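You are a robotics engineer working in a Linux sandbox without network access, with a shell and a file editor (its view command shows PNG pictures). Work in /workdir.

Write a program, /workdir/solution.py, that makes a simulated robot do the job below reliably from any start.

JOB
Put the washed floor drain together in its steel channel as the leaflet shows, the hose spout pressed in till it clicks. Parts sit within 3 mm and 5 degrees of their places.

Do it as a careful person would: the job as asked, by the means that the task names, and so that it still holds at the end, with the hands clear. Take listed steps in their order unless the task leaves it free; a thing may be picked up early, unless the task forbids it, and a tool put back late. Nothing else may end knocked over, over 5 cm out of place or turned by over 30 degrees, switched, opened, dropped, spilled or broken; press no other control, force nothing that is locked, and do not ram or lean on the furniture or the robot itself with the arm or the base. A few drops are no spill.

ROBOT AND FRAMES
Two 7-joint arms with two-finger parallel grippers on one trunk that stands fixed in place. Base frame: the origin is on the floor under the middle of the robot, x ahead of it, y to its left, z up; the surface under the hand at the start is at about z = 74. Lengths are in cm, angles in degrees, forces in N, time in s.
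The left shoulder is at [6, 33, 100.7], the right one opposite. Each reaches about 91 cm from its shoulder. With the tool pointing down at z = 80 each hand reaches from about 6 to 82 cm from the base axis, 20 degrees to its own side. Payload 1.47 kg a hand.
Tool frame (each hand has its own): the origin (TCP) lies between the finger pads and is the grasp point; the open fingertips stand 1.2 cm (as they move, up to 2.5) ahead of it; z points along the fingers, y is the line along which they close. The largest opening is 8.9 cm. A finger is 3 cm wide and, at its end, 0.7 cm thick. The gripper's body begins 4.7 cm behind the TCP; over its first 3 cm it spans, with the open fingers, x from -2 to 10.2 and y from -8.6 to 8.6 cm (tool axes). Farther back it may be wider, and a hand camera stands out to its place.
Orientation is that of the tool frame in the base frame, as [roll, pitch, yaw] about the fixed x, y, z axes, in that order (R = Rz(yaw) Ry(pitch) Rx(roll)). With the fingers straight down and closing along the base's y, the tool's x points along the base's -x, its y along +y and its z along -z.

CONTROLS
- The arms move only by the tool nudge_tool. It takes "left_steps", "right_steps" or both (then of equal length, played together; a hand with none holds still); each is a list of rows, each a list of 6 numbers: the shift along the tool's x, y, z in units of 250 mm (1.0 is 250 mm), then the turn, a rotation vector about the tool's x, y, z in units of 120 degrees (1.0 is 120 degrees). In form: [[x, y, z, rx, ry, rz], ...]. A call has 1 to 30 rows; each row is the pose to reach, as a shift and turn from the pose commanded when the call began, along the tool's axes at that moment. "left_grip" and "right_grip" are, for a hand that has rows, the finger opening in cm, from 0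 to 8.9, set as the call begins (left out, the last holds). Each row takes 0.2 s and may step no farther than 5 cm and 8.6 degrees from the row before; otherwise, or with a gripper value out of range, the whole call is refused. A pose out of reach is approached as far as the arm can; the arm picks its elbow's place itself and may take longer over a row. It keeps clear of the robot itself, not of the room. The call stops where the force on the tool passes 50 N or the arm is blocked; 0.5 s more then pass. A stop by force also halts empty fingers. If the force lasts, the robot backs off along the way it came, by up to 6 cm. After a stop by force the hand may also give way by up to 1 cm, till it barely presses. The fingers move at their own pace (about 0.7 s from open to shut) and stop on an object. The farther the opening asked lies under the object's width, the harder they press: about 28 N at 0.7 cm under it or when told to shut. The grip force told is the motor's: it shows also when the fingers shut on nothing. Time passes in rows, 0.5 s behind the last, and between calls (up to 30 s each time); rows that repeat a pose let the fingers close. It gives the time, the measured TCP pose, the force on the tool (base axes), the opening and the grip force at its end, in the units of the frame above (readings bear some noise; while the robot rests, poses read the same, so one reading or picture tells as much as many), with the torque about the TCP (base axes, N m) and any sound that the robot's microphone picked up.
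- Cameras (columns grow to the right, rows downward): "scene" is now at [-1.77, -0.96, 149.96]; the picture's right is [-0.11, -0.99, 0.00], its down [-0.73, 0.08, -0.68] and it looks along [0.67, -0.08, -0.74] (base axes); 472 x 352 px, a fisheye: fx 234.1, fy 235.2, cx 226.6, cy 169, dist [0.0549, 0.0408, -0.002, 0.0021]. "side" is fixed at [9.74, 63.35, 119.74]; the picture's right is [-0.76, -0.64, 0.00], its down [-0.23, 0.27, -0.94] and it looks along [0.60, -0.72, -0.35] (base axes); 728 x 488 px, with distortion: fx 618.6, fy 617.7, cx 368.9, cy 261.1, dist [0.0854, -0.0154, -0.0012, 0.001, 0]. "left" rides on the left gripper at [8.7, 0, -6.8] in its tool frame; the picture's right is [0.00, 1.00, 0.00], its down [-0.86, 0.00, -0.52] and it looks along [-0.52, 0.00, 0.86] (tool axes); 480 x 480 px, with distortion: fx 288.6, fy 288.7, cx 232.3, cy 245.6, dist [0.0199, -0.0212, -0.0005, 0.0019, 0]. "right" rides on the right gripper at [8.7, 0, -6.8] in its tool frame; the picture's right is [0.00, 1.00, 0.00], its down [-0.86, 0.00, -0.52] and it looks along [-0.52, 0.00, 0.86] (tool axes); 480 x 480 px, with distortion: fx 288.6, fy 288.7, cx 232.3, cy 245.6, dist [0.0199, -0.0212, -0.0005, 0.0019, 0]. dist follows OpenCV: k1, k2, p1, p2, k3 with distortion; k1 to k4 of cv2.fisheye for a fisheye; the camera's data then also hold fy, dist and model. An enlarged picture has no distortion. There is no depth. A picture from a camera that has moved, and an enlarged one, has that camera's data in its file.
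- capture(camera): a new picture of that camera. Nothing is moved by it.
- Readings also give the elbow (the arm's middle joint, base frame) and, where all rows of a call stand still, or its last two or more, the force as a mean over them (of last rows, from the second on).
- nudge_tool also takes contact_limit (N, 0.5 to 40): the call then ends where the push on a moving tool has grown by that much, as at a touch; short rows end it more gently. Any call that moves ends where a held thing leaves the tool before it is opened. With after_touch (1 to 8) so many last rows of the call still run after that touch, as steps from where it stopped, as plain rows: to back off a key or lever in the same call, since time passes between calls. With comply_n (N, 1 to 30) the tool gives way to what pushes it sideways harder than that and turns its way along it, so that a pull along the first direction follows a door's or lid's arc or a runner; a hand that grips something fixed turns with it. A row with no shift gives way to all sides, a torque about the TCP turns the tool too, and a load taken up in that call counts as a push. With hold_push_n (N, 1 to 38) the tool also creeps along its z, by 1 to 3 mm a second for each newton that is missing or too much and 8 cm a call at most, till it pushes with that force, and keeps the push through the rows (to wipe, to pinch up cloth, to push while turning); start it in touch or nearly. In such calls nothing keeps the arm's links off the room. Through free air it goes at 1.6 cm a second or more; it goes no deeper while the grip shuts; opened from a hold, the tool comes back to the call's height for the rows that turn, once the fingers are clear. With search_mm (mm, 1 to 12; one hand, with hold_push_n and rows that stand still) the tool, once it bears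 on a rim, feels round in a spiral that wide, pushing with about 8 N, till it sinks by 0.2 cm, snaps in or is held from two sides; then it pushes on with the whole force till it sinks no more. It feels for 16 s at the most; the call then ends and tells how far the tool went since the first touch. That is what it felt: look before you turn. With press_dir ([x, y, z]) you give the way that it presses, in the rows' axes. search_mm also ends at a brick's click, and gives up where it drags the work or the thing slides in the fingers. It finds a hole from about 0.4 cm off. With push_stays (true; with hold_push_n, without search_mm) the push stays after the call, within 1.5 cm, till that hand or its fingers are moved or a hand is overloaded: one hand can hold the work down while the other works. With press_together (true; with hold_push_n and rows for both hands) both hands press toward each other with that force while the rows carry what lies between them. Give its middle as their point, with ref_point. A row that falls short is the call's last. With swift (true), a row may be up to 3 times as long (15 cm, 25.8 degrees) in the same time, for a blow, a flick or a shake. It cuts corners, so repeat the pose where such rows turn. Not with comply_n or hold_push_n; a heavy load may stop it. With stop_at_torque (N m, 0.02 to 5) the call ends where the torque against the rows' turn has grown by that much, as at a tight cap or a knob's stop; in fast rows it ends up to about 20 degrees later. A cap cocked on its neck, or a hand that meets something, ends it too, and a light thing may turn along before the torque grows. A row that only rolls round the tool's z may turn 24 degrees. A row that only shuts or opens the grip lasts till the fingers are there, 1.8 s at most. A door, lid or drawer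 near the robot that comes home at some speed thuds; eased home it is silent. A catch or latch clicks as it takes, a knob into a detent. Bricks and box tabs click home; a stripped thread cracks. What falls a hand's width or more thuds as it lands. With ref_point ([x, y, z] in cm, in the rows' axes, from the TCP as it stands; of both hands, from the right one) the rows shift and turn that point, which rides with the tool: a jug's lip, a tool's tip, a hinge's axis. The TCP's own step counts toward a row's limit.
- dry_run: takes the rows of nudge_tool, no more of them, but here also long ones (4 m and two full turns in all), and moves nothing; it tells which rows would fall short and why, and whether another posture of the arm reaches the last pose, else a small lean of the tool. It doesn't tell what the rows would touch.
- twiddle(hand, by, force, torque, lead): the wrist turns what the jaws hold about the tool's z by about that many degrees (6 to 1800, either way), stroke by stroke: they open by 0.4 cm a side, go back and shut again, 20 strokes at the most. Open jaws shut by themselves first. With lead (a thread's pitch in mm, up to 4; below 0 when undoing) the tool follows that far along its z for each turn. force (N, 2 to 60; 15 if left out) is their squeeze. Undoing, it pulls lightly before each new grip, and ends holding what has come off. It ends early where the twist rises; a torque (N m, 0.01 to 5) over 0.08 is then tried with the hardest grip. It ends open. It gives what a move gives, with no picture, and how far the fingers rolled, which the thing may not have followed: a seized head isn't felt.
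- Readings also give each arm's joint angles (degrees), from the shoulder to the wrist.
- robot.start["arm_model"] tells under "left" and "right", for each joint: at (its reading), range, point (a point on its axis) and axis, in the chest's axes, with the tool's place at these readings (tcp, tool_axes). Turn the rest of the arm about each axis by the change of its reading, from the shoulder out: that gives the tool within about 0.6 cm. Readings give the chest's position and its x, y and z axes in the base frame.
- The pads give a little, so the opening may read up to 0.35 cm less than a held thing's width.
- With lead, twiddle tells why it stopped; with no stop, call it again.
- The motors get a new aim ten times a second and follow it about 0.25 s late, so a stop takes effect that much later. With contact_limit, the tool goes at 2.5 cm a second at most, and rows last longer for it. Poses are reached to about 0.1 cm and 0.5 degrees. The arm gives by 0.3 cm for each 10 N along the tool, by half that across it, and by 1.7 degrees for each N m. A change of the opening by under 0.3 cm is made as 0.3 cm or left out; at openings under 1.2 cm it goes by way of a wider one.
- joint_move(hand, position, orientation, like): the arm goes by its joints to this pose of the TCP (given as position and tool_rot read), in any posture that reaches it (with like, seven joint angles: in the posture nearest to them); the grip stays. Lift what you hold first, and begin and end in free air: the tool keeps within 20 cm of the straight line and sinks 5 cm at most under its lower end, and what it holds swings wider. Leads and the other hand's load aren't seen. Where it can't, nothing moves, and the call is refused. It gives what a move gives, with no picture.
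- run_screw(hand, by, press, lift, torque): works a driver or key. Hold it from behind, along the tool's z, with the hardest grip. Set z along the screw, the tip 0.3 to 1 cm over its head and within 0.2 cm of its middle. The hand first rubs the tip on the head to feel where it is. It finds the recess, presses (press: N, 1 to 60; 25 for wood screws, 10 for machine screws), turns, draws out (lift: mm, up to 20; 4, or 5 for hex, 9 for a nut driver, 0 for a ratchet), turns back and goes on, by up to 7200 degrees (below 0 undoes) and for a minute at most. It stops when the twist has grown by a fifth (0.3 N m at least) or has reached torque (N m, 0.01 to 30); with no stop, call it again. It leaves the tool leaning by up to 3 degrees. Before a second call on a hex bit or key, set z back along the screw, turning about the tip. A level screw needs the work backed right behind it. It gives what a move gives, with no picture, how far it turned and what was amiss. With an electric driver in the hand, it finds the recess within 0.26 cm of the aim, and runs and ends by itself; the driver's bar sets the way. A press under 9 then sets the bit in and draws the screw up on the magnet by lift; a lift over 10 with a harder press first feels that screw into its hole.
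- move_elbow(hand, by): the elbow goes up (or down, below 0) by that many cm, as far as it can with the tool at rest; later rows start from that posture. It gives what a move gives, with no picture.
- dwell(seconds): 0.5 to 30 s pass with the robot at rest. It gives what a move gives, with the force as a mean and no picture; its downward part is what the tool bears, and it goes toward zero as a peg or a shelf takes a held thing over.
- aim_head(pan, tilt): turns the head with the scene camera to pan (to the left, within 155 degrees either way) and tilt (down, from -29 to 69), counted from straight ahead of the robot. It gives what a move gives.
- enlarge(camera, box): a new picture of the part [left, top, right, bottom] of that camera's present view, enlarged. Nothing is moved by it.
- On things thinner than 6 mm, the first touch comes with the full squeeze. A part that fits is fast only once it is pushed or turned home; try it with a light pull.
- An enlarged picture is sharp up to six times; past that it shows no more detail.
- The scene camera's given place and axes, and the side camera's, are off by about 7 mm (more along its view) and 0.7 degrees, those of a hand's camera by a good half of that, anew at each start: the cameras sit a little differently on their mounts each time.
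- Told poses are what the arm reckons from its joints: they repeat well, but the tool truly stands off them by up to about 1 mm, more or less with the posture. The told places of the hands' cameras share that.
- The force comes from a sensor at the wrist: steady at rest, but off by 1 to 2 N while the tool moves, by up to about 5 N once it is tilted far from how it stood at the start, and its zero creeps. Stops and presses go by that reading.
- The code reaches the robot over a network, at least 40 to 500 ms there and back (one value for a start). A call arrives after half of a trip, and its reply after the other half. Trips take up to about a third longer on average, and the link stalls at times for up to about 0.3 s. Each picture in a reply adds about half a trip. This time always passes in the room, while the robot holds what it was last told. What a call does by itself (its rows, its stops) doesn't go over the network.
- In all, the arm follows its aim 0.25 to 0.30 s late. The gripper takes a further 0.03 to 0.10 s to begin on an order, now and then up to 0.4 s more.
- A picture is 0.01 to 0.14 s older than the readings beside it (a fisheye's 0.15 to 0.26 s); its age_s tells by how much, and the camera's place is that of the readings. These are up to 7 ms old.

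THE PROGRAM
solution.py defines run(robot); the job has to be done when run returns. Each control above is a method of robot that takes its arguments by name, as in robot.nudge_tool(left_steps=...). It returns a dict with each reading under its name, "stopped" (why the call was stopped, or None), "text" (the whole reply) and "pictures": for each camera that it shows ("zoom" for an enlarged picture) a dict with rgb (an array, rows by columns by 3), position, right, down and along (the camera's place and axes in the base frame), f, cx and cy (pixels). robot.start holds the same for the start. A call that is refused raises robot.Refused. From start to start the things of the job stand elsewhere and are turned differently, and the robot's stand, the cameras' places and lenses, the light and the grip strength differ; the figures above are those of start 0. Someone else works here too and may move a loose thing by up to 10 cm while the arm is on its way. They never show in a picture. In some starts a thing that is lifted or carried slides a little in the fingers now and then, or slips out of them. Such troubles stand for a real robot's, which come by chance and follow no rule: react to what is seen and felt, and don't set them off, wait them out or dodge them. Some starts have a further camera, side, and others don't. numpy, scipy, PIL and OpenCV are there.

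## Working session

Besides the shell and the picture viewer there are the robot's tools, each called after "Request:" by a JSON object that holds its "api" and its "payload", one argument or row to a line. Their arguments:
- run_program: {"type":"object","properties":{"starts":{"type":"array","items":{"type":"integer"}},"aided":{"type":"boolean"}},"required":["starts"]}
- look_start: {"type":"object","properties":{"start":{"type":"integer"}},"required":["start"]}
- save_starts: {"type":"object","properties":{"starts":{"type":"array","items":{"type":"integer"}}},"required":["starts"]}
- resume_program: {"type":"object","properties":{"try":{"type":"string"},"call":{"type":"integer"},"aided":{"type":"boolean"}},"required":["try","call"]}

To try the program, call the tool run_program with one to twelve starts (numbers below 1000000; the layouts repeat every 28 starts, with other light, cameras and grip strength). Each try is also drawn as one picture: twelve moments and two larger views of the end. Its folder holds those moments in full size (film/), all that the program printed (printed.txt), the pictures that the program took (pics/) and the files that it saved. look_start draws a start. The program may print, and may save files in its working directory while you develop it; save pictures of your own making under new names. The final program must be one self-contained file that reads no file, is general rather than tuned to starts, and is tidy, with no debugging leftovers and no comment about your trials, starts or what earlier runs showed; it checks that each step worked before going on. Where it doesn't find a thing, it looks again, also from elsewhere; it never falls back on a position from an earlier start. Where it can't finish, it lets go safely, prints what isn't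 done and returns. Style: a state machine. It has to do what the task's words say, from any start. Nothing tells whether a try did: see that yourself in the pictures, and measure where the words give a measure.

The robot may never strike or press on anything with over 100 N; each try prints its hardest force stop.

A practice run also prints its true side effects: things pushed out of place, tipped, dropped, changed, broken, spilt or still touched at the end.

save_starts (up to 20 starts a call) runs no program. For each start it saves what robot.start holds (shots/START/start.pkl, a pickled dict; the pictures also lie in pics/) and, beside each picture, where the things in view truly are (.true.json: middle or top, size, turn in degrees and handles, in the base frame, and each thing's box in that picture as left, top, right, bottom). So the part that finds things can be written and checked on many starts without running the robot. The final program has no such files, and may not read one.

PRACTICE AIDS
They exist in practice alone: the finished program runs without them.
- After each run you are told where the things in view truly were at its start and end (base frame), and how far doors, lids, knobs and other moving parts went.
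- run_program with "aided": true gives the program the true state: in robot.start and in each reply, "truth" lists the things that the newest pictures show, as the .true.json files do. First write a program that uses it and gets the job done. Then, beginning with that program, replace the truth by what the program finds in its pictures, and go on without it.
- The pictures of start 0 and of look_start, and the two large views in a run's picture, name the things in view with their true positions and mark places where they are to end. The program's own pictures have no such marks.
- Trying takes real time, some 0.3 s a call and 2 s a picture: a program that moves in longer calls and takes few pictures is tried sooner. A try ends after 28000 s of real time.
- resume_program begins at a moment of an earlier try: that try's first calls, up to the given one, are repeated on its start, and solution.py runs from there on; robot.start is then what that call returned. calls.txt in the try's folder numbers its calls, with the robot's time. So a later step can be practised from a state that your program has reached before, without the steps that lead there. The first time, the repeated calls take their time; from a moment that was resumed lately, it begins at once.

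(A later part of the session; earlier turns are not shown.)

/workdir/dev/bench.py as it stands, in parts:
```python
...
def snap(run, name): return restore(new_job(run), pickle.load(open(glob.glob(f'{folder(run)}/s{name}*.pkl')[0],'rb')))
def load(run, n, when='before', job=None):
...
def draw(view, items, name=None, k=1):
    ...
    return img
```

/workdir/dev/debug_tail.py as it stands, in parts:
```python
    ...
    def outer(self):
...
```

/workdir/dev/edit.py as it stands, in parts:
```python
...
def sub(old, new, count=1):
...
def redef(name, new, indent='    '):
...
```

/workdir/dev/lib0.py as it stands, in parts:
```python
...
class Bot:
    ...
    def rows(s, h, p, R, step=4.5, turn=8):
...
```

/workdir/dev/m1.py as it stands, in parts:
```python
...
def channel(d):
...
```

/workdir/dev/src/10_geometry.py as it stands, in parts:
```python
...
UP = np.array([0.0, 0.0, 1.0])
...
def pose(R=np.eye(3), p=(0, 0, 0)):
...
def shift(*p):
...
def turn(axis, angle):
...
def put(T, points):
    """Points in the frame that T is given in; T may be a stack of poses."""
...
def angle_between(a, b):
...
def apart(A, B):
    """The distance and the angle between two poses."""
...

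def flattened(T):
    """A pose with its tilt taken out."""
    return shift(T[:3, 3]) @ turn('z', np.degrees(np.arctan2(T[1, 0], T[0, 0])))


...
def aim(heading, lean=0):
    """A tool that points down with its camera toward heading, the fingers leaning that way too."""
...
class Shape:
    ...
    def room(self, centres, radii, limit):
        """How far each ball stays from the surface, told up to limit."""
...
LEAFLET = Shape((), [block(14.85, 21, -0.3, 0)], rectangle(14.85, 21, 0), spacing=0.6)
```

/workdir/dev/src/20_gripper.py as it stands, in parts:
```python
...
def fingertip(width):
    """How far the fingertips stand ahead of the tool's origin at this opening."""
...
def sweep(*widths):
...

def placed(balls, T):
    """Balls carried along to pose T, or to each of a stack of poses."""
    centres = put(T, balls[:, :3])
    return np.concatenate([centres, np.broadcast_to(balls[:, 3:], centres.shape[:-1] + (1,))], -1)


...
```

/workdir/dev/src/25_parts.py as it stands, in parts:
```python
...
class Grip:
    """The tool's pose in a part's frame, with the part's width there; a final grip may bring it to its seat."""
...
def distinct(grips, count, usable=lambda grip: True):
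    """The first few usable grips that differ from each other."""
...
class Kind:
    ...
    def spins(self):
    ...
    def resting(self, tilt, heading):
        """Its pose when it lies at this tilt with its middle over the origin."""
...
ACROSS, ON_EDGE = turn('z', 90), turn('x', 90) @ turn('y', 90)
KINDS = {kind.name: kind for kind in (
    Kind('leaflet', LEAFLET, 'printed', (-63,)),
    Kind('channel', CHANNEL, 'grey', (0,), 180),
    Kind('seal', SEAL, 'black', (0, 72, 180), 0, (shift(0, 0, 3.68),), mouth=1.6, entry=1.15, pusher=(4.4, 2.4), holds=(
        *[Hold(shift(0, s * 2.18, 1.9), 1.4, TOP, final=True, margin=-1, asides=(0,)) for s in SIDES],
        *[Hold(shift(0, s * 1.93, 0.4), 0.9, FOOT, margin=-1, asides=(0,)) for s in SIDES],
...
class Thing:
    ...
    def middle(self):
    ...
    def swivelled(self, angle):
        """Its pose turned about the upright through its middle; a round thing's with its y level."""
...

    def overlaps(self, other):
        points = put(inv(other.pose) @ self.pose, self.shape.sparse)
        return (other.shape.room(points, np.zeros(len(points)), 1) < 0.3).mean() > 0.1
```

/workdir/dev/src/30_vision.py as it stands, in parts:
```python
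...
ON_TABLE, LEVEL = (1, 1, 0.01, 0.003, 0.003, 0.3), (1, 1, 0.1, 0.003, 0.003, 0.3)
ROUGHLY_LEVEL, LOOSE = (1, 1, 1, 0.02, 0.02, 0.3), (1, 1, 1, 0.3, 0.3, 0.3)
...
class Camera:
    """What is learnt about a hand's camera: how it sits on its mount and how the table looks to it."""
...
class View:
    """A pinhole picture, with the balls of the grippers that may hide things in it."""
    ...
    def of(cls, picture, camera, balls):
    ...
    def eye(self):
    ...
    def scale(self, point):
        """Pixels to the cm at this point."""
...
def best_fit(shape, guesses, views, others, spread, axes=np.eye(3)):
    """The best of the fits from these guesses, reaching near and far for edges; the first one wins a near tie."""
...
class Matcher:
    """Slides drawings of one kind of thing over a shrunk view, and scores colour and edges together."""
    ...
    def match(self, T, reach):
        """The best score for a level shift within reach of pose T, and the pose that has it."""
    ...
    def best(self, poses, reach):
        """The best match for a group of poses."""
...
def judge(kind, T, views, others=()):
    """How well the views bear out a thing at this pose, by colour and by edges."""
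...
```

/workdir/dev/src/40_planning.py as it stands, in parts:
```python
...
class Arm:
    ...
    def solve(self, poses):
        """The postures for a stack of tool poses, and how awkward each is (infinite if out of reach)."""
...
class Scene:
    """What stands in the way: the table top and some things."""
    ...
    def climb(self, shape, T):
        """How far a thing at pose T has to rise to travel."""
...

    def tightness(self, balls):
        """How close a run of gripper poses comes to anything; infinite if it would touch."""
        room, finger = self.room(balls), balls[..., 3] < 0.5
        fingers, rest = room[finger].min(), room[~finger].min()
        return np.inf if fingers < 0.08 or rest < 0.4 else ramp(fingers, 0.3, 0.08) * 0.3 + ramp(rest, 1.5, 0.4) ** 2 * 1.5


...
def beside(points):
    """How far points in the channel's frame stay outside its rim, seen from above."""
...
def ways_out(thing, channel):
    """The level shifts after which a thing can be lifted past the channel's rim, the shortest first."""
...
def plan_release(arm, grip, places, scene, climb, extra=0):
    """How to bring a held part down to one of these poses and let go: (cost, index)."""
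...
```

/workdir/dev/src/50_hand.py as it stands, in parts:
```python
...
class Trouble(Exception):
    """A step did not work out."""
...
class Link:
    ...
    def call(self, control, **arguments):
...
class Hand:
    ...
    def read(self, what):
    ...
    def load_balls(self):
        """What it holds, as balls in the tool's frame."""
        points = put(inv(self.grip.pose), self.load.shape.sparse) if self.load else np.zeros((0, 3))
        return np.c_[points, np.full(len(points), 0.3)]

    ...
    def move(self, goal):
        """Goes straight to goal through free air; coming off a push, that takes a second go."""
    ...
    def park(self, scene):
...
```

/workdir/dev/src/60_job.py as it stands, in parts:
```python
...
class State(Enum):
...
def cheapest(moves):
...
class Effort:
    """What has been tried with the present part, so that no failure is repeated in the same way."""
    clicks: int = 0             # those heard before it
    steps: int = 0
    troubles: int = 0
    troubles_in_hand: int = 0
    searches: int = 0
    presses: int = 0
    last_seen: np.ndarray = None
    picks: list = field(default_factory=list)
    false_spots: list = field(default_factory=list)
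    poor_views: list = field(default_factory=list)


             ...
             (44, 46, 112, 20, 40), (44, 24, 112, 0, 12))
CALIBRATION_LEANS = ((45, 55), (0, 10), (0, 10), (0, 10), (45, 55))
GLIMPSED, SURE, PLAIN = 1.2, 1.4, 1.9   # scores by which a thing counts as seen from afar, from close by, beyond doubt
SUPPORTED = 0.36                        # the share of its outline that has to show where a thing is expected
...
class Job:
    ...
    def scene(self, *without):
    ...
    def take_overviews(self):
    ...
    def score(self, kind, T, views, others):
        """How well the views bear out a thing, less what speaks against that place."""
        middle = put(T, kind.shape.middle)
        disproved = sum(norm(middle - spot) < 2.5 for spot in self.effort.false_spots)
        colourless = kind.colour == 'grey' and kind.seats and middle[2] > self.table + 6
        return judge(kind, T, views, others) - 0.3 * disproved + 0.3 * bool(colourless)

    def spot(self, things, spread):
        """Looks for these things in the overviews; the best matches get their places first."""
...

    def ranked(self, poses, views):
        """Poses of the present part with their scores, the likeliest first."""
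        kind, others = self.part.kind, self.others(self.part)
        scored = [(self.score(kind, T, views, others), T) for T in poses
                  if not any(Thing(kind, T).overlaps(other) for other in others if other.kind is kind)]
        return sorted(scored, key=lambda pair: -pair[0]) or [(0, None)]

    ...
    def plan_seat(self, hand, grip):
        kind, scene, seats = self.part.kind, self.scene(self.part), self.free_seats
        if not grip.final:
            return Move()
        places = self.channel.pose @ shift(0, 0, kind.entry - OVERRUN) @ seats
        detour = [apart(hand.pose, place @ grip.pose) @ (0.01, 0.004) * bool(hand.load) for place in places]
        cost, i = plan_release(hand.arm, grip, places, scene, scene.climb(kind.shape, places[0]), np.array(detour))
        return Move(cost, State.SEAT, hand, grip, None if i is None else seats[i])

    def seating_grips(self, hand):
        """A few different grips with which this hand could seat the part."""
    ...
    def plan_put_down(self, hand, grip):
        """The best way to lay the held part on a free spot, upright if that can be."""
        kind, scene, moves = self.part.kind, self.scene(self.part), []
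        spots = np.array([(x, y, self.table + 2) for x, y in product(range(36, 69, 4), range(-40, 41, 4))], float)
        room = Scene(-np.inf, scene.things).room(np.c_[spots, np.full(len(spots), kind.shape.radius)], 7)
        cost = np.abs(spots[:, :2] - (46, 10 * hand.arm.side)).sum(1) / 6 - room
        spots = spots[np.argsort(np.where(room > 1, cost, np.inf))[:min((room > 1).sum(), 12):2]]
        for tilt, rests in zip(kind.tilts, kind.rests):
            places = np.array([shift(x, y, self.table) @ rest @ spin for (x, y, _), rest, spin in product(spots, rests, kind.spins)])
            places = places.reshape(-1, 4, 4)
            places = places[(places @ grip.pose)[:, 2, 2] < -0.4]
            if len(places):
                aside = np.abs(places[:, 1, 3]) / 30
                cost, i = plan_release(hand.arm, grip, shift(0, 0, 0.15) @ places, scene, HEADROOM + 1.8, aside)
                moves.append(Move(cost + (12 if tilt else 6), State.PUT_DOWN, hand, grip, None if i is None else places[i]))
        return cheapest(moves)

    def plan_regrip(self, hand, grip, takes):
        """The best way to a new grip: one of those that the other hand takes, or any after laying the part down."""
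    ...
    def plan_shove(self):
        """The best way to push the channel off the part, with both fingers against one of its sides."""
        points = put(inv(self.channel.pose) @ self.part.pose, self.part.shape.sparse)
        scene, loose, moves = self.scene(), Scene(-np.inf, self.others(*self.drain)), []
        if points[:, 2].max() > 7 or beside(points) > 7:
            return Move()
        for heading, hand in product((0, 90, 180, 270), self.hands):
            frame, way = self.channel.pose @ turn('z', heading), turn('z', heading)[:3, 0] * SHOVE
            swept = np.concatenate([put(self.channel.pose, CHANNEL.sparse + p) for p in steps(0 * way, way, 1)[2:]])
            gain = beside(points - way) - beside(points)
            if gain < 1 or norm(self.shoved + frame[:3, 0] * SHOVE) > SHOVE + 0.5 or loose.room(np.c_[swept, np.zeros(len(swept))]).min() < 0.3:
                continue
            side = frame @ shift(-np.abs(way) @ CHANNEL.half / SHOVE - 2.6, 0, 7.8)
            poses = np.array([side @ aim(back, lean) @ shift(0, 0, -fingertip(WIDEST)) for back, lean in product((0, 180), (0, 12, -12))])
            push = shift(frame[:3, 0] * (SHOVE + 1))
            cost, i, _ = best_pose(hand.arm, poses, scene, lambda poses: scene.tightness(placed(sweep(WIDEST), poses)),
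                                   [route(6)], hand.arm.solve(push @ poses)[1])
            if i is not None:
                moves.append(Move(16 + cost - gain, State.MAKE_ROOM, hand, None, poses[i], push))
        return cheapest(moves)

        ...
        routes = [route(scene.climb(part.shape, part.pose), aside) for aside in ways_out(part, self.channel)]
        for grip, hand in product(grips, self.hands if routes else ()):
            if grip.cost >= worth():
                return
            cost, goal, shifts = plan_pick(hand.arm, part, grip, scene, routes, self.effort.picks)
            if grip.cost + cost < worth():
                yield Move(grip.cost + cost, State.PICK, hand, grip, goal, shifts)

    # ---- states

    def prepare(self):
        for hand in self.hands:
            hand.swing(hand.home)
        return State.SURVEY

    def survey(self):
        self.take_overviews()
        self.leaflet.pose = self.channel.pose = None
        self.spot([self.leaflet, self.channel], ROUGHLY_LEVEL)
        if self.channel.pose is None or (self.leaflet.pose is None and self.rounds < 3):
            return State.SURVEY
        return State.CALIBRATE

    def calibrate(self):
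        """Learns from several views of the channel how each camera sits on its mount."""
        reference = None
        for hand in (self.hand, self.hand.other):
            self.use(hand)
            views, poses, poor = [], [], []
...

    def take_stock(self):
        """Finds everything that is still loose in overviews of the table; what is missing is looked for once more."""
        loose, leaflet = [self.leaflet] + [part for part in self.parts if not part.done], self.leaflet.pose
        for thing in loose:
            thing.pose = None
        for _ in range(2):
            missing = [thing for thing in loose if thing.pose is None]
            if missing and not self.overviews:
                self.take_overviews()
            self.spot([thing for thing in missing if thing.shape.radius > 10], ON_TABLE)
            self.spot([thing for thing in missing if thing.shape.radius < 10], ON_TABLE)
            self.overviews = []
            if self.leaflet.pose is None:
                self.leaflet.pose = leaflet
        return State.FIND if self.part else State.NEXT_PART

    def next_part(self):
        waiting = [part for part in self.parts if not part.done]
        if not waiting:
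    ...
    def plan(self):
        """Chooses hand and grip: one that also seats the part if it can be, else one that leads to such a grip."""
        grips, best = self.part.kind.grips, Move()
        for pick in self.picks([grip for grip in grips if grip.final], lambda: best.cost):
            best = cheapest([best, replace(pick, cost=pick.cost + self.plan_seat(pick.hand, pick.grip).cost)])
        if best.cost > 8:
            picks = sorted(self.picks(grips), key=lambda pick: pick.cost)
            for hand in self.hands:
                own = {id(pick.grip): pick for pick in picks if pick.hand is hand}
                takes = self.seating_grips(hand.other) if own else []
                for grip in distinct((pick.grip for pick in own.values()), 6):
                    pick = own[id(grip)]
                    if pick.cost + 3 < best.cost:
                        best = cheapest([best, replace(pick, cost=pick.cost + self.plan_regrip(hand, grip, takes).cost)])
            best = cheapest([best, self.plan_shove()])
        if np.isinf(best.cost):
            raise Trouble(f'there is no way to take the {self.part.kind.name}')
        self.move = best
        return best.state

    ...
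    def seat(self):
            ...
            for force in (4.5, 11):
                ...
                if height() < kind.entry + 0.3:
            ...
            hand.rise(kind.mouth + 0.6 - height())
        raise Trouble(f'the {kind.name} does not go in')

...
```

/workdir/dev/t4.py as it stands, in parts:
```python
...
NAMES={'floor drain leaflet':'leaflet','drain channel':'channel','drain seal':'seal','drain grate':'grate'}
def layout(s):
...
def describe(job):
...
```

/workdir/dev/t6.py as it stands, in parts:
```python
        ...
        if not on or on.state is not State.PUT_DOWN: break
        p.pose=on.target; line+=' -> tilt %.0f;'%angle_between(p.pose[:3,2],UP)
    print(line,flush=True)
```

View /tmp/s.png

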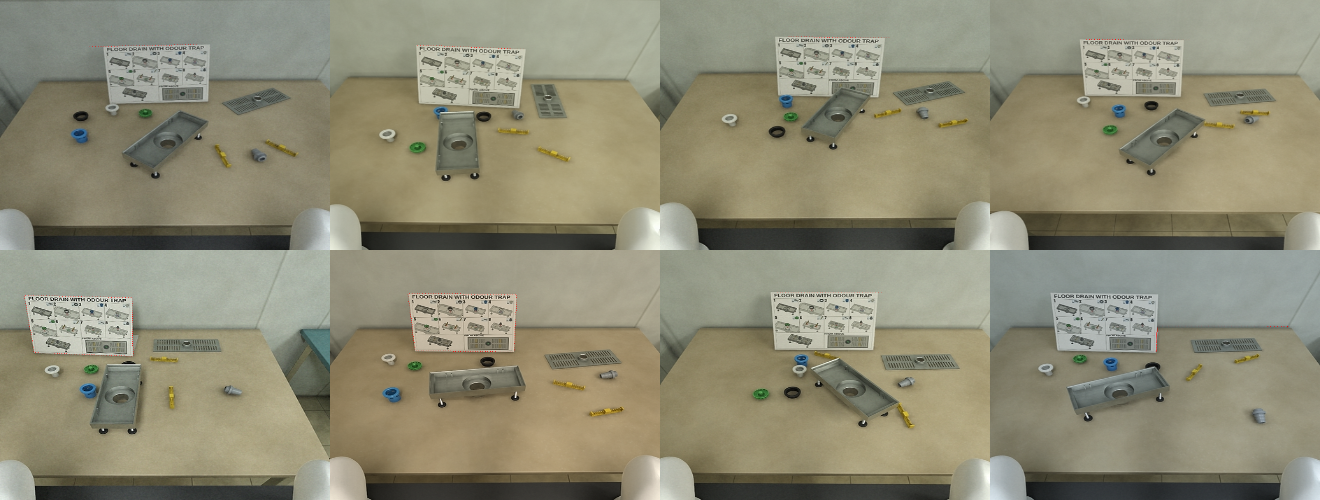

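```bash
cd /workdir; cat > /tmp/t.py <<'EOF'
exec(open('/workdir/dev/bench.py').read())
tiles=[]; k=KINDS['leaflet']
for f in sorted(glob.glob('/workdir/runs/006_start*/log.pkl')):
    L=pickle.load(open(f,'rb')); e=L[-1]; t0=time.time()
    view=View.of(e['pic'],Camera(),np.zeros((0,4)))
    tr=[t for x in L for t in x['truth'] if 'leaf' in t['name']]
    P=shift(tr[0]['centre'][0]-9.65+6.7,tr[0]['centre'][1],74)@k.resting(-63,tr[0]['yaw']+90) if tr else np.eye(4)
    guesses=[shift(85,y,74)@k.resting(-63,a) for y,a in product((-30,0,30),range(-40,41,8))]
    sc,T0=Matcher(view,k,np.array([85,0,74.])).best(guesses,20)
    T,s=best_fit(LEAFLET,[T0],[view],(),ROUGHLY_LEVEL)
    hv=[View.of(x['pic'],Camera(),np.zeros((0,4))) for x in L[:3]]
    T2,s2=best_fit(LEAFLET,[T],hv,(),ROUGHLY_LEVEL)
    print(f.split('/')[-2],e['pic']['rgb'].shape,e['state']['head pan, tilt'] if 'head pan, tilt' in e['state'] else '',round(sc,2),round(s,2),'J%.2f'%judge(k,T,[view]),T[:3,3],apart(T,P),round(s2,2),apart(T2,T),'%.0fs'%(time.time()-t0))
EOF
python /tmp/t.py; grep -rn "enlarge.*scene\|aim_head" dev/*.py runs/006_start1/calls.txt | head -5 | cut -c1-200
```

```text
006_start1 (472, 472, 3)  1.3 0.68 J2.06 [89.9   2.29 86.95] [0.7  1.39] 0.72 [1.34 0.78] 0s
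006_start10 (472, 472, 3)  1.18 0.71 J2.06 [86.15  9.86 88.07] [1.08 2.96] 0.57 [0.75 3.95] 0s
006_start12 (472, 472, 3)  0.79 0.46 J1.24 [98.36 -0.85 87.53] [9.01 0.63] 0.26 [1.18 0.64] 0s
006_start13 (472, 472, 3)  1.31 0.72 J2.10 [94.91  9.21 87.82] [129.63  61.94] 0.6 [1.77 2.87] 0s
006_start2 (472, 472, 3)  1.15 0.73 J2.03 [87.27 33.28 88.02] [128.35  61.47] 0.67 [1.33 1.49] 0s
006_start3 (472, 472, 3)  1.3 0.72 J2.11 [89.67 12.36 88.  ] [0.98 2.07] 0.6 [1.08 1.22] 0s
006_start4 (472, 472, 3)  1.26 0.7 J2.05 [90.96 -0.12 88.09] [0.74 1.39] 0.6 [0.55 1.39] 0s
006_start5 (472, 472, 3)  1.16 0.73 J2.03 [89.35 19.66 88.36] [1.15 2.47] 0.66 [1.64 1.53] 0s
006_start6 (472, 472, 3)  1.35 0.72 J2.11 [90.16 18.92 87.79] [127.25  61.71] 0.67 [2.05 2.98] 0s
006_start7 (472, 472, 3)  1.06 0.72 J2.02 [90.97 14.08 88.9 ] [1.96 1.92] 0.56 [0.8  2.41] 0s
006_start8 (472, 472, 3)  1.13 0.64 J1.78 [93.28  1.14 88.03] [2.79 4.16] 0.42 [1.22 1.  ] 0s
006_start9 (472, 472, 3)  1.3 0.73 J2.00 [88.51 30.06 87.38] [127.96  61.78] 0.67 [1.   1.88] 0s
dev/e2.py:6:    r = robot.aim_head(pan=0, tilt=50)
dev/e2.py:8:    r = robot.enlarge(camera='scene', box=[110, 80, 350, 260])
dev/e4.py:15:    robot.aim_head(pan=0, tilt=48)
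runs/006_start1/calls.txt:11:11 19.3 s aim_head
```

```bash
cd /workdir; grep -n "enlarge" dev/e4.py; cat > /tmp/t.py <<'EOF'
exec(open('/workdir/dev/bench.py').read())
tiles=[]; k=KINDS['leaflet']
for f in sorted(glob.glob('/workdir/runs/006_start*/log.pkl')):
    L=pickle.load(open(f,'rb')); e=L[-1]; t0=time.time()
    view=View.of(e['pic'],Camera(),np.zeros((0,4)))
    c=[t for x in L for t in x['truth'] if 'channel' in t['name']][0]
    others=[Thing(KINDS['channel'],shift(*c['centre'][:2],74)@turn('z',c['yaw']))]
    m=Matcher(view,k,np.array([85,0,74.]),others)
    G=[m.best([shift(x,y,74)@k.resting(-63,a) for a in range(-40,41,8)],15) for x,y in product((75,90),(-25,0,25))]
    T,s=best_fit(LEAFLET,[T for sc,T in G if sc>0.7],[view],others,ROUGHLY_LEVEL)
    hv=[View.of(x['pic'],Camera(),np.zeros((0,4))) for x in L[:3]]
    T2,s2=best_fit(LEAFLET,[T],hv,others,ROUGHLY_LEVEL)
    print(f.split('/')[-2],[round(g[0],2) for g in G],round(s,2),'J%.2f'%judge(k,T,[view],others),T[:3,3],round(s2,2),apart(T2,T),'%.0fs'%(time.time()-t0))
EOF
python /tmp/t.py
```

```text
006_start1 [0.44, 1.29, 0.59, 0.46, 1.28, 0.59] 0.68 J2.06 [89.9   2.29 86.95] 0.72 [1.34 0.77] 1s
006_start10 [0.43, 1.23, 1.17, 0.45, 1.17, 1.09] 0.71 J2.07 [86.11  9.86 88.09] 0.57 [0.78 3.89] 1s
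006_start12 [0.48, 0.82, 0.47, 0.48, 0.81, 0.48] 0.5 J1.37 [95.59 -0.89 86.23] 0.24 [0.97 0.19] 1s
006_start13 [0.46, 1.26, 1.28, 0.48, 1.36, 1.39] 0.72 J2.10 [94.94  9.21 87.8 ] 0.6 [1.74 2.84] 1s
006_start2 [0.41, 0.38, 1.19, 0.38, 0.38, 1.17] 0.74 J2.03 [87.39 33.31 87.95] 0.67 [1.2  1.35] 1s
006_start3 [0.56, 1.4, 1.38, 0.37, 1.3, 1.31] 0.71 J2.09 [89.7  12.36 87.97] 0.6 [1.04 1.19] 1s
006_start4 [0.5, 1.23, 0.6, 0.58, 1.23, 0.62] 0.7 J2.05 [90.98 -0.12 88.07] 0.6 [0.56 1.4 ] 1s
006_start5 [0.48, 1.18, 1.16, 0.35, 1.17, 1.16] 0.73 J2.03 [89.35 19.66 88.36] 0.66 [1.64 1.54] 1s
006_start6 [0.44, 1.34, 1.33, 0.38, 1.29, 1.27] 0.72 J2.11 [90.16 18.92 87.79] 0.67 [2.04 2.97] 1s
006_start7 [0.33, 1.01, 1.03, 0.39, 1.06, 1.06] 0.72 J2.02 [90.98 14.08 88.9 ] 0.56 [0.8  2.42] 1s
006_start8 [0.39, 1.06, 0.58, 0.51, 1.18, 0.56] 0.68 J1.83 [93.23  1.13 88.05] 0.46 [1.2  1.03] 1s
006_start9 [0.47, 0.48, 1.21, 0.48, 0.49, 1.2] 0.73 J2.00 [88.51 30.05 87.38] 0.67 [1.   1.88] 1s
```

```bash
cd /workdir; cat > /tmp/t2.py <<'EOF'
exec(open('/workdir/dev/bench.py').read())
k=KINDS['leaflet']
L=pickle.load(open('/workdir/runs/006_start12/log.pkl','rb')); e=L[-1]
view=View.of(e['pic'],Camera(),np.zeros((0,4)))
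c=[t for x in L for t in x['truth'] if 'channel' in t['name']][0]
others=[Thing(KINDS['channel'],shift(*c['centre'][:2],74)@turn('z',c['yaw']))]
m=Matcher(view,k,np.array([85,0,74.]),others)
P=shift(89.5,-1.9,74)@k.resting(-63,-2)
T,s=best_fit(LEAFLET,[P],[view],others,ROUGHLY_LEVEL); print(T[:3,3],s,m.match(T,1)[0],m.view.scale(T[:3,3]))
for x in range(82,100,2):
    sc,T0=m.match(shift(x,0,74)@k.resting(-63,0),15); T1,s=best_fit(LEAFLET,[T0],[view],others,ROUGHLY_LEVEL); print(x,round(sc,2),T0[:3,3],T1[:3,3],round(s,2))
a=draw(view,[(LEAFLET,T)],k=2)[60:400,250:700]; b=cv2.resize((m.maps[...,0]*255).astype(np.uint8),(944,944))[60:400,250:700]
cv2.imwrite('/tmp/s.png',np.hstack([a[...,::-1],np.dstack([b]*3)]))
EOF
python /tmp/t2.py; grep -n "scene" dev/e*.py | cut -c1-160
```

```text
[90.29 -2.02 88.64] 0.4867462458385901 1.011601209640503 2.1358730557466155
82 1.13 [97.23 -1.97 87.37] [97.34 -1.03 87.98] 0.47
84 1.15 [96.95 -2.46 87.37] [96.97 -2.13 87.19] 0.35
86 1.2 [97.5  -2.47 87.37] [96.88 -1.99 87.63] 0.35
88 1.24 [97.99 -2.48 87.37] [97.92 -2.11 87.7 ] 0.38
90 1.08 [98.43 -2.48 87.37] [98.1  -2.14 87.62] 0.39
92 0.99 [98.82 -1.99 87.37] [97.93 -0.99 87.72] 0.47
94 0.9 [99.16 -1.5  87.37] [98.34 -0.88 87.54] 0.46
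96 0.85 [99.44 -1.   87.37] [99.21 -0.61 87.13] 0.45
98 0.85 [99.68 -1.   87.37] [99.6  -0.5  86.95] 0.46
dev/e2.py:7:    r = robot.capture(camera='scene')
dev/e2.py:8:    r = robot.enlarge(camera='scene', box=[110, 80, 350, 260])
dev/e4.py:16:    shot(b, 'scene', [100, 75, 355, 265], 'scene')
```

View /tmp/s.png

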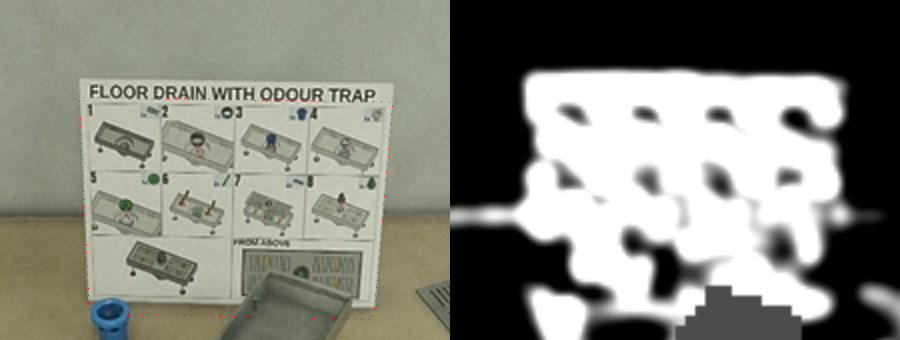

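```bash
cd /workdir; cat > /tmp/e.py <<'EOF'
exec(open('dev/edit.py').read())
sub('''    def ranked(self, poses, views):''','''    def spot_leaflet(self):
        """Looks for the leaflet, whose print faces the robot, with the head's camera: only that one sees all of it."""
        kind, others = self.leaflet.kind, self.others(self.leaflet)
        self.link.call('aim_head', pan=HEAD_PANS[self.rounds % len(HEAD_PANS)], tilt=44)
        picture = self.link.call('enlarge', camera='scene', box=[100, 45, 355, 300])['pictures']['zoom']
        view = View.of(picture, Camera(), np.vstack([hand.balls for hand in self.hands]))
        matcher = Matcher(view, kind, np.array([85, 0, self.table]), others)
        matches = [matcher.best([shift(85, y, self.table + z) @ kind.resting(*kind.tilts, a) for a in range(-40, 41, 8)], 15)
                   for y, z in product((-25, 0, 25), (0, -2.5, 2.5))]
        T, support = best_fit(LEAFLET, [T for _, T in matches], [view], others, (3, 3, 3, 0.02, 0.02, 0.3))
        if support > SUPPORTED and judge(kind, T, [view], others) > SURE:
            self.leaflet.pose = shift(*T[:2, 3], self.table) @ kind.resting(*kind.tilts, heading_of(T))

    def measure_leaflet(self, spread):
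        """Draws the leaflet's pose onto the overviews, which show its foot."""
        leaflet = self.leaflet
        if leaflet.pose is not None:
            guesses = [shift(x, y, 0) @ leaflet.pose for x, y in product((0, -2, 2), repeat=2)]
            T, support = best_fit(LEAFLET, guesses, self.overviews, self.others(leaflet), spread)
            leaflet.pose = T if support > SUPPORTED + 0.14 else leaflet.pose

    def ranked(self, poses, views):''')
sub('''def flattened(T):
    """A pose with its tilt taken out."""
    return shift(T[:3, 3]) @ turn('z', np.degrees(np.arctan2(T[1, 0], T[0, 0])))
''','''def heading_of(T):
    return np.degrees(np.arctan2(T[1, 0], T[0, 0]))


def flattened(T):
    """A pose with its tilt taken out."""
    return shift(T[:3, 3]) @ turn('z', heading_of(T))
''')
sub("CALIBRATION_LEANS = (","HEAD_PANS = (0, 12, -12)\nCALIBRATION_LEANS = (")
redef('survey','''
    def survey(self):
        for hand in (self.hand, self.hand.other):
            hand.park(self.scene())
        self.channel.pose = None
        self.spot_leaflet()
        self.take_overviews()
        self.spot([self.channel], ROUGHLY_LEVEL)
        self.measure_leaflet(ROUGHLY_LEVEL)
        if self.channel.pose is None or (self.leaflet.pose is None and self.rounds < 3):
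            return State.SURVEY
        return State.CALIBRATE
''')
redef('take_stock','''
    def take_stock(self):
        """Finds what is still loose on the table in overviews; what is missing is looked for once more."""
        loose = [part for part in self.parts if not part.done]
        for part in loose:
            if part.pose is not None and part.middle[2] < self.table + 5:
                part.pose = None
        for _ in range(2):
            missing = [part for part in loose if part.pose is None]
            if missing:
                if not self.overviews:
                    self.take_overviews()
                self.measure_leaflet(ON_TABLE)
                self.spot([part for part in missing if part is self.grate], ON_TABLE)
                self.spot([part for part in missing if part is not self.grate], ON_TABLE)
            self.overviews = []
        return State.FIND if self.part else State.NEXT_PART
''')
EOF
python /tmp/e.py; cat > /tmp/t.py <<'EOF'
exec(open('/workdir/dev/bench.py').read())
for f in sorted(glob.glob('/workdir/runs/006_start*/log.pkl')):
    L=pickle.load(open(f,'rb')); e=L[-1]; t0=time.time(); s=f.split('/')[-2][9:]
    job=Job(NS(start=pickle.load(open(f'/workdir/shots/{s}/start.pkl','rb')))); job.link.reading.update(e['state'])
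    job.link.call=lambda *a,**k: {'pictures':{'zoom':e['pic']}}
    job.spot_leaflet(); T=job.leaflet.pose
    if T is None: print(s,'NONE'); continue
    c=[t for x in L for t in x['truth'] if 'channel' in t['name']][0]
    job.channel.pose=shift(*c['centre'][:2],74)@turn('z',c['yaw'])
    job.overviews=[View.of(x['pic'],Camera(),np.zeros((0,4))) for x in (L[0],L[2])]
    job.measure_leaflet(ROUGHLY_LEVEL); T2=job.leaflet.pose
    tr=[t for x in L for t in x['truth'] if 'leaf' in t['name']]
    print(s,T[:3,3],round(heading_of(T)),T2[:3,3],round(heading_of(T2)),T2 is T,tr and (np.array(tr[0]['centre'])-(2.95,0,0),tr[0]['yaw']+90),'%.0fs'%(time.time()-t0))
EOF
python /tmp/t.py
```

```text
1 [89.82  2.29 87.37] 3 [90.96  2.15 87.4 ] 2 False (array([90.55,  2.1 , 87.3 ]), 2.0) 2s
10 [85.75  9.89 87.37] -6 [86.31  9.61 87.22] -5 False (array([85.95,  9.1 , 87.3 ]), -4.0) 2s
12 [90.94 -2.2  87.37] -1 [89.93 -2.28 86.46] -4 False (array([89.55, -1.9 , 87.3 ]), -2.0) 1s
13 [94.46  9.23 87.37] -1 [95.95  9.33 86.86] -2 False [] 1s
2 [86.83 33.21 87.37] -3 [88.51 33.57 86.94] -4 False [] 1s
3 [89.21 12.38 87.37] -1 [89.76 12.04 86.37] 0 False (array([89.45, 11.7 , 87.3 ]), -1.0) 1s
4 [90.77 -0.12 87.37] 0 [89.9   0.28 88.65] 0 False (array([90.95,  0.  , 87.3 ]), 0.0) 1s
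5 [88.84 19.64 87.37] -2 [89.38 20.36 86.74] -3 False (array([88.95, 19.9 , 87.3 ]), -2.0) 1s
6 [89.85 18.91 87.37] -1 [91.67 19.79 86.74] -1 False [] 1s
7 [90.47 14.08 87.37] -3 [91.02 13.99 87.38] -4 False (array([90.25, 13.2 , 87.3 ]), -3.0) 1s
8 [92.51  1.33 87.37] 1 [91.86  0.6  87.35] 0 False (array([90.95,  0.  , 87.3 ]), 0.0) 1s
9 [88.23 30.02 87.37] 3 [87.82 29.28 87.3 ] 4 False [] 2s
```

```bash
cd /workdir; cat > /tmp/e.py <<'EOF'
exec(open('dev/edit.py').read())
sub("        self.measure_leaflet(ROUGHLY_LEVEL)\n","")
sub("self.measure_leaflet(ON_TABLE)","self.measure_leaflet()")
sub("def measure_leaflet(self, spread):","def measure_leaflet(self):")
sub("self.overviews, self.others(leaflet), spread)","self.overviews, self.others(leaflet), ON_TABLE)")
# dots helper
sub('''def placed(balls, T):''','''def dots(points, radius=0):
    return np.c_[points, np.full(len(points), radius)]


def placed(balls, T):''')
sub("        return np.c_[points, np.full(len(points), 0.3)]","        return dots(points, 0.3)")
sub("room(np.c_[spots, np.full(len(spots), kind.shape.radius)], 7)","room(dots(spots, kind.shape.radius), 7)")
sub("loose.room(np.c_[swept, np.zeros(len(swept))])","loose.room(dots(swept))")
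sub('''    def tightness(self, balls):''','''    def bears(self, shape, T):
        """Whether a thing could lie at this pose: neither afloat nor sunk into something."""
        skin, core = (dots(put(T, shape.middle + k * (shape.cloud - shape.middle))) for k in (1, 0.5))
        return self.room(skin).min() < 0.5 and self.room(core).min() > 0.16

    def tightness(self, balls):''')
sub('''        return judge(kind, T, views, others) - 0.3 * disproved + 0.3 * bool(colourless)''',
'''        absurd = len(views) > 1 and self.calibrated and not Scene(self.table, others).bears(kind.shape, T)
        return judge(kind, T, views, others) - 0.3 * disproved + 0.3 * bool(colourless) - 0.6 * absurd''')
redef('resting','''
    def grounded(self, T):
        """The pose in which, turned like T, it touches the ground with its middle over the origin."""
        return shift(*-put(T, self.shape.middle)[:2], -put(T, self.shape.cloud)[:, 2].min()) @ T

    def resting(self, tilt, heading):
        return self.grounded(turn('z', heading) @ turn('y', tilt))
''')
sub('''    def overlaps(self, other):''','''    def pinches(self):
        """Grips for when none of its own holds can be had: wherever two upright pads meet it squarely as it lies."""
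        T, shape, grips = self.swivelled(0), self.shape, []
        spots = put(T, shape.middle + np.outer((0, -0.65, 0.65), shape.half * (shape.half == shape.half.max())))
        for spot, heading, lean, depth in product(spots, range(0, 360, 15), (0, 20, 40, 55), (1.4, 0.7)):
            tips = inv(T) @ shift(spot) @ aim(heading, lean) @ shift(0, 0, depth)
            points = put(inv(tips), shape.cloud)
            points = points[(np.abs(points[:, 0]) < 1.55) & (points[:, 2] < 0)]
            if len(points):
                ends, width = (points[:, 1].min(), points[:, 1].max()), np.ptp(points[:, 1])
                points = points[(np.abs(points[:, 0]) < 1.2) & (points[:, 2] < -0.35)]
                contacts = [points[np.abs(points[:, 1] - end) < 0.08, ::2] for end in ends]
                if 1.2 < width < 7.6 and cdist(*contacts).min(initial=np.inf) < 0.3 * width:
                    grips.append(Grip(tips @ shift(0, np.mean(ends), -fingertip(width)), width, cost=1.4 - depth))
        return sorted(grips, key=lambda grip: grip.cost)

    def overlaps(self, other):''')
sub('''        for tilt, rests in zip(kind.tilts, kind.rests):
            places = np.array([shift(x, y, self.table) @ rest @ spin for (x, y, _), rest, spin in product(spots, rests, kind.spins)])
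            places = places.reshape(-1, 4, 4)
''','''        ways = [(12 if tilt else 6, [rest @ kind.spins for rest in rests]) for tilt, rests in zip(kind.tilts, kind.rests)]
        ways.append((16, [kind.grounded(aim(heading, 10) @ inv(grip.pose)) for heading in range(0, 360, 20)]))
        for penalty, rests in ways:
            places = np.array([shift(x, y, self.table) @ rests for x, y, _ in spots]).reshape(-1, 4, 4)
''')
sub("cost + (12 if tilt else 6), State.PUT_DOWN","cost + penalty, State.PUT_DOWN")
sub('''"""The best way to lay the held part on a free spot, upright if that can be."""''','''"""The best way to lay the held part on a free spot: upright, else as it can rest, else to tip over."""''')
sub('''    # ---- states
''','''    def plan_detour(self, grips, best):
        """The best of these picks that leads on to a new grip, if it is better than best."""
        picks = sorted(self.picks(grips), key=lambda pick: pick.cost)
        for hand in self.hands:
            own = {id(pick.grip): pick for pick in picks if pick.hand is hand}
            takes = self.seating_grips(hand.other) if own else []
            for grip in distinct((pick.grip for pick in own.values()), 6):
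                pick = own[id(grip)]
                if pick.cost + 3 < best.cost:
                    best = cheapest([best, replace(pick, cost=pick.cost + self.plan_regrip(hand, grip, takes).cost)])
        return best

    # ---- states
''')
sub('''            picks = sorted(self.picks(grips), key=lambda pick: pick.cost)
            for hand in self.hands:
                own = {id(pick.grip): pick for pick in picks if pick.hand is hand}
                takes = self.seating_grips(hand.other) if own else []
                for grip in distinct((pick.grip for pick in own.values()), 6):
                    pick = own[id(grip)]
                    if pick.cost + 3 < best.cost:
                        best = cheapest([best, replace(pick, cost=pick.cost + self.plan_regrip(hand, grip, takes).cost)])
            best = cheapest([best, self.plan_shove()])
''','''            best = self.plan_detour(grips, self.plan_shove() if False else best)
            best = cheapest([best, self.plan_shove()])
        if best.cost > 22:
            best = self.plan_detour(self.part.pinches(), best)
''')
sub("self.plan_shove() if False else best)\n            best = cheapest([best, self.plan_shove()])","cheapest([best, self.plan_shove()]))")
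sub("""    false_spots: list = field(default_factory=list)
""","""    refusing_seats: list = field(default_factory=list)
    false_spots: list = field(default_factory=list)
""")
sub("""        cost, i = plan_release(hand.arm, grip, places, scene, scene.climb(kind.shape, places[0]), np.array(detour))""",
"""        refused = [sum(2 * (apart(seat, T) < (1, 20)).sum() for T in self.effort.refusing_seats) for seat in seats]
        cost, i = plan_release(hand.arm, grip, places, scene, scene.climb(kind.shape, places[0]), np.add(detour, refused))""")
sub("""        raise Trouble(f'the {kind.name} does not go in')""","""        self.effort.refusing_seats.append(part.seat)
        raise Trouble(f'the {kind.name} does not go in')""")
EOF
python /tmp/e.py; cat > /tmp/t.py <<'EOF'
exec(open('/workdir/dev/t4.py').read().split("if __name__")[0].split("def layout")[0]); exec(open('/workdir/dev/bench.py').read()); exec("def describe"+open('/workdir/dev/t4.py').read().split("if __name__")[0].split("def describe")[1])
for run,name,shoved in (('024_start12','431_plan',0),('024_start13','643_plan',0),('024_start37','217_plan',1),('024_start37','198_plan',0)):
    job=snap(run,name); p=job.part
    if shoved: job.shoved=np.array([-4.,0.3,0])
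    t0=time.time(); P=p.pinches(); print(run,len(P),'%.1fs'%(time.time()-t0),'bears',job.scene(p).bears(p.shape,p.pose),describe(job)[0], job.move and job.move.grip and job.move.grip.pose[:3,3])
for name in ('646_plan','657_plan','678_plan'):
    job=snap('024_start38',name); p=job.part; print(job.scene(p).bears(p.shape,p.pose))
EOF
python /tmp/t.py
```

```text
024_start12 32 0.1s bears True l 16.8 l0 w2.7 t0.1 PUT_DOWN 6s [-0.76 -0.    1.89]
024_start13 9 0.1s bears True l 18.1 l40 w2.9 t0.8 PUT_DOWN 2s [-1.16  1.13  1.85]
024_start37 151 0.1s bears True NONE 8s None
024_start37 150 0.1s bears True SHOVE NONE 7s None
False
False
True
```

```bash
cd /workdir; cat > /tmp/e.py <<'EOF'
exec(open('dev/edit.py').read())
sub("tips = inv(T) @ shift(spot) @ aim(heading, lean) @ shift(0, 0, depth)","tips = inv(T) @ shift(spot) @ turn('z', heading_of(T @ ACROSS)) @ aim(heading, lean) @ shift(0, 0, depth)")
EOF
python /tmp/e.py; cat > dev/b2.py <<'EOF'
exec(open('/workdir/dev/bench.py').read()); exec("NAMES_=NAMES\ndef layout"+open('/workdir/dev/t4.py').read().split("if __name__")[0].split("def layout")[1])
EOF
cat > /tmp/t.py <<'EOF'
exec(open('/workdir/dev/b2.py').read())
for run,name in (('024_start12','431_plan'),('024_start13','643_plan')):
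    job=snap(run,name); p=job.part
    P=p.pinches(); print(run,len(P),describe(job)[0], job.move and job.move.grip and job.move.grip.pose[:3,3])
job=snap('024_start37','217_plan'); p=job.part; C=inv(job.channel.pose)
print(put(C,p.middle),(C@p.pose)[:3,2],ways_out(p,job.channel),beside(put(C@p.pose,p.shape.sparse)))
scene=job.scene(p); rows=[]
for g in p.pinches()+p.kind.grips:
    poses=p.swivelled(0)@p.kind.spins@g.pose
    for T in poses[(poses[:,2,2]<-.45)&(np.abs(poses[:,2,1])<.5)]:
        b=placed(sweep(g.opening,g.width),T); r=scene.room(b); f=b[:,3]<.5
        rows.append((min(r[f].min()-.08,r[~f].min()-.4),g.width,(C@T)[:3,2],(C@T)[:3,1],[h.arm.solve(T[None])[1][0] for h in job.hands],Scene(-np.inf,[p]).tightness(placed(sweep(g.opening),T[None]))))
rows.sort(key=lambda r:-r[0])
for r in rows[:8]: print(*r)
print('reachable')
for r in [r for r in rows if np.isfinite(min(r[4]))][:8]: print(*r)
EOF
python /tmp/t.py | sed 's/np.float64//g' | cut -c1-200
```

```text
024_start12 39 l 16.8 l0 w2.6 t0.1 PUT_DOWN 6s [-0.76 -0.    1.9 ]
024_start13 50 l 16.5 l0 w2.0 t0.0 PUT_DOWN 5s [-1.04 -3.61  1.59]
[-6.6  -7.29  2.37] [-0.73  0.66  0.15] [array([ 4.49, -0.34,  0.  ]), array([ 4.25, -2.9 ,  0.  ]), array([4.63, 2.23, 0.  ])] -2.3924452005381465
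0.9075054098365724 6.896995309213219 [-0.03  0.64 -0.77] [1.   0.05 0.  ] [(inf), (inf)] 0.0
0.7650053203254982 6.896995309213217 [-0.04  0.82 -0.57] [1.   0.05 0.  ] [(inf), (inf)] 0.0
0.6542293878423217 6.828882787195607 [ 0.17  0.8  -0.57] [ 0.98 -0.21  0.  ] [(inf), (inf)] 0.0
0.6159018964184434 6.828882787195607 [ 0.14  0.63 -0.77] [ 0.98 -0.21  0.  ] [(inf), (inf)] 0.0
0.5825297739355995 4.1 [-0.47  0.67 -0.57] [0.68 0.69 0.26] [(inf), (inf)] 0.0
0.4634427713332272 4.1 [-0.47  0.67 -0.57] [0.68 0.69 0.26] [(inf), (inf)] 0.0
0.4479566353055644 4.1 [-0.47  0.67 -0.57] [0.68 0.69 0.26] [(inf), (inf)] 0.0
0.40259623352909385 6.828882787195607 [ 0.03  0.68 -0.73] [ 0.97 -0.18 -0.13] [(inf), (inf)] 0.0
reachable
0.29292396201664245 6.896995309213221 [ 0.16  0.51 -0.85] [ 0.98 -0.01  0.18] [(1.4725360160388843), (inf)] 0.0
0.1700138066571935 4.1 [ 0.24  0.46 -0.86] [-0.64 -0.59 -0.49] [(0.9322999082581204), (inf)] 0.0
0.10141477491703028 4.1 [ 0.24  0.46 -0.86] [-0.64 -0.59 -0.49] [(1.072542341257383), (inf)] 0.0
0.09569774614449329 4.1 [-0.31  0.58 -0.75] [-0.68 -0.69 -0.26] [(0.5485897996849953), (inf)] 0.0
0.09569774614449329 4.1 [-0.31  0.58 -0.75] [0.68 0.69 0.26] [(0.8501823902754531), (inf)] 0.0
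0.015587252716740066 4.1 [-0.6   0.54 -0.59] [0.67 0.74 0.  ] [(0.6813903586463494), (inf)] 0.0
-0.0011669177874028963 4.1 [ 0.24  0.46 -0.86] [-0.64 -0.59 -0.49] [(0.8449350018465908), (inf)] 0.0
-0.01578501716903591 4.1 [-0.31  0.58 -0.75] [-0.68 -0.69 -0.26] [(0.4384398937595439), (inf)] 0.0
```

```bash
cd /workdir; cat > /tmp/e.py <<'EOF'
exec(open('dev/edit.py').read())
sub("range(0, 360, 15), (0, 20, 40, 55), (1.4, 0.7)):","range(0, 360, 15), range(-36, 61, 12), (1.4, 0.7)):")
EOF
python /tmp/e.py; cat >> /tmp/t.py <<'EOF'
job.shoved=np.array([-4.,.3,0]); print(describe(job)[0])
EOF
python /tmp/t.py | sed 's/np.float64//g' | cut -c1-200 | sed -n '1,2p;12,30p'
```

```text
024_start12 84 l 16.8 l12 w2.6 t0.1 PUT_DOWN 6s [-0.74  0.22  1.89]
024_start13 104 l 16.5 l0 w2.0 t0.0 PUT_DOWN 5s [-1.04 -3.61  1.59]
reachable
1.0568418223978107 6.896995309213217 [-0.02  0.41 -0.91] [-1.   -0.05  0.  ] [(0.0036076980439523885), (inf)] 0.0
0.8725407866040781 6.896995309213219 [-0.03  0.59 -0.81] [-1.   -0.05  0.  ] [(1.0816274910211174), (inf)] 0.0
0.48698346460018455 6.896995309213217 [-0.02  0.41 -0.91] [-1.   -0.05  0.  ] [(0.003669961277013579), (inf)] 0.0
0.4295533034025976 6.896995309213219 [-0.2   0.42 -0.89] [-0.98 -0.07  0.18] [(0.015340213308908066), (inf)] 0.0
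0.41024722342865344 6.896995309213219 [ 0.17  0.39 -0.91] [-0.98  0.01 -0.18] [(0.00042020844046281264), (0.5821302326349042)] 0.0
0.3917599940495347 6.896995309213219 [-0.03  0.59 -0.81] [-1.   -0.05  0.  ] [(0.7527711586357365), (inf)] 0.0
0.38514036707822014 6.828882787195608 [ 0.12  0.57 -0.81] [-0.98  0.21  0.  ] [(1.8128951545742698), (inf)] 0.0
0.31709637808497204 6.828882787195608 [-0.05  0.41 -0.91] [-0.97  0.18  0.13] [(0.004673344521324623), (inf)] 0.0
l 6.0 l24 w6.9 t3.0 HAND_OVER 13s
```

```bash
cd /workdir; cat > /tmp/e.py <<'EOF'
exec(open('dev/edit.py').read())
sub("if best.cost > 22:","if best.cost > 12:")
sub("width, cost=1.4 - depth))","width, cost=5.4 - depth))")
EOF
python /tmp/e.py
cat > dev/t7.py <<'EOF'
# planner test: the present part has fallen next to or under the channel
exec(open('/workdir/dev/t4.py').read().split("if __name__")[0])
rng=np.random.default_rng(int(sys.argv[1])); t0=time.time()
while time.time()-t0<float(sys.argv[2]):
    s=rng.integers(14); job=layout(s); i=rng.choice([0,1,2,3,4,7])
    if any(p.pose is None for p in job.parts): continue
    for j,p in enumerate(job.parts[:i]):
        p.seat=p.kind.seats[-1 if j==5 else 0]; p.pose=job.channel.pose@p.seat; p.done=True
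    job.part=p=job.parts[i]; tilt=rng.choice(p.kind.tilts+p.kind.tilts[1:2] if i<7 else (104,104,180))
    T=job.channel.pose@shift(rng.uniform(-18,18),rng.uniform(-11,11),0)@p.kind.resting(tilt,rng.uniform(0,360))
    pts=put(T,p.shape.sparse)
    if Scene(-np.inf,job.others(p)).room(dots(pts)).min()<.25: continue
    p.pose=T; line='%2d %s %d %s out %.1f:'%(s,p.kind.name[-5:],tilt,put(inv(job.channel.pose),p.middle)[:2].round(),beside(put(inv(job.channel.pose)@T,p.shape.sparse)))
    for _ in range(3):
        text,on=describe(job); line+=' '+text
        if not on or on.state is not State.PUT_DOWN: break
        p.pose=on.target; line+=' -> tilt %.0f;'%angle_between(p.pose[:3,2],UP)
    print(line,flush=True)
EOF
(python dev/t7.py 1 500 > /tmp/a.txt 2>&1 & python dev/t7.py 2 500 > /tmp/b.txt 2>&1; wait); cat /tmp/a.txt /tmp/b.txt | sort -t't' -k1,1 | awk '{print}' | cut -c1-120 | sed 's/HAND_OVER/HO/; s/PUT_DOWN/PD/' > /tmp/c.txt; wc -l < /tmp/c.txt; grep -c NONE /tmp/c.txt; grep NONE /tmp/c.txt; echo; grep -v NONE /tmp/c.txt | head -20
```

```text
53
3
 8  tube 71 [-15.  -1.] out -2.6: NONE 4s
 8 asket 0 [-11.   1.] out -6.0: NONE 0s
11  comb 0 [4. 0.] out -6.0: NONE 0s

 0  comb 180 [ -4. -11.] out 3.7: SHOVE r 6.2 l22 w1.4 t1.4 HO 11s
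 0  comb 180 [-2.  8.] out -2.1: r 7.9 l22 w1.4 t1.4 HO 13s
 1  trap 81 [ -8. -11.] out 1.6: l 2.8 l60 w5.4 t4.7  4s
 2 asket 90 [-13.  -1.] out -4.3: SHOVE l 5.5 l61 w1.4 t2.2  1s
 2 seal 0 [-8. -4.] out -4.8: SHOVE l 12.7 l12 w5.8 t0.5 PD 68s -> tilt 0; r 0.5 l0 w1.4 t0.9  2s
 2 seal 0 [12. -9.] out -0.1: l 11.7 l12 w5.8 t0.5 PD 67s -> tilt 0; l 0.5 l0 w1.4 t0.9  2s
 2 spout 104 [17.  6.] out 0.2: l 10.0 l15 w6.2 t2.9 HO 11s
 2 spout 180 [-7.  9.] out 1.2: l 6.0 l30 w4.2 t2.8 HO 8s
 3 seal 72 [ 4. -9.] out 1.1: l 6.2 l18 w2.4 t1.2 HO 12s
 3 seal 72 [17.  5.] out -0.4: r 8.6 l24 w5.8 t1.3 HO 16s
 3 spout 180 [ 7. -8.] out 0.1: l 6.5 l15 w4.2 t2.9 HO 15s
 4  comb 180 [-11. -10.] out 2.2: l 6.5 l22 w1.4 t1.4 HO 8s
 4 spout 180 [  3. -10.] out 2.4: r 5.4 l15 w4.2 t2.9 HO 10s
 5 seal 180 [ -1. -10.] out 0.7: l 6.6 l30 w0.9 t0.8 HO 13s
 5 seal 180 [17. -5.] out -0.9: l 11.9 l12 w5.8 t1.9 HO 48s
 6  trap 81 [-1.  7.] out -2.2: l 4.2 l60 w5.4 t4.7  2s
 6  tube 180 [3. 6.] out -2.7: l 7.0 l45 w2.4 t1.7 HO 41s
 6  comb 90 [ 17. -10.] out 1.4: r 5.4 l8 w2.0 t1.0 HO 5s
 6  comb 90 [18. -5.] out 0.2: SHOVE l 6.2 l30 w2.0 t1.0 HO 4s
 6 asket 180 [-13.  10.] out 1.2: r 5.2 l15 w5.4 t2.0 HO 21s
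```

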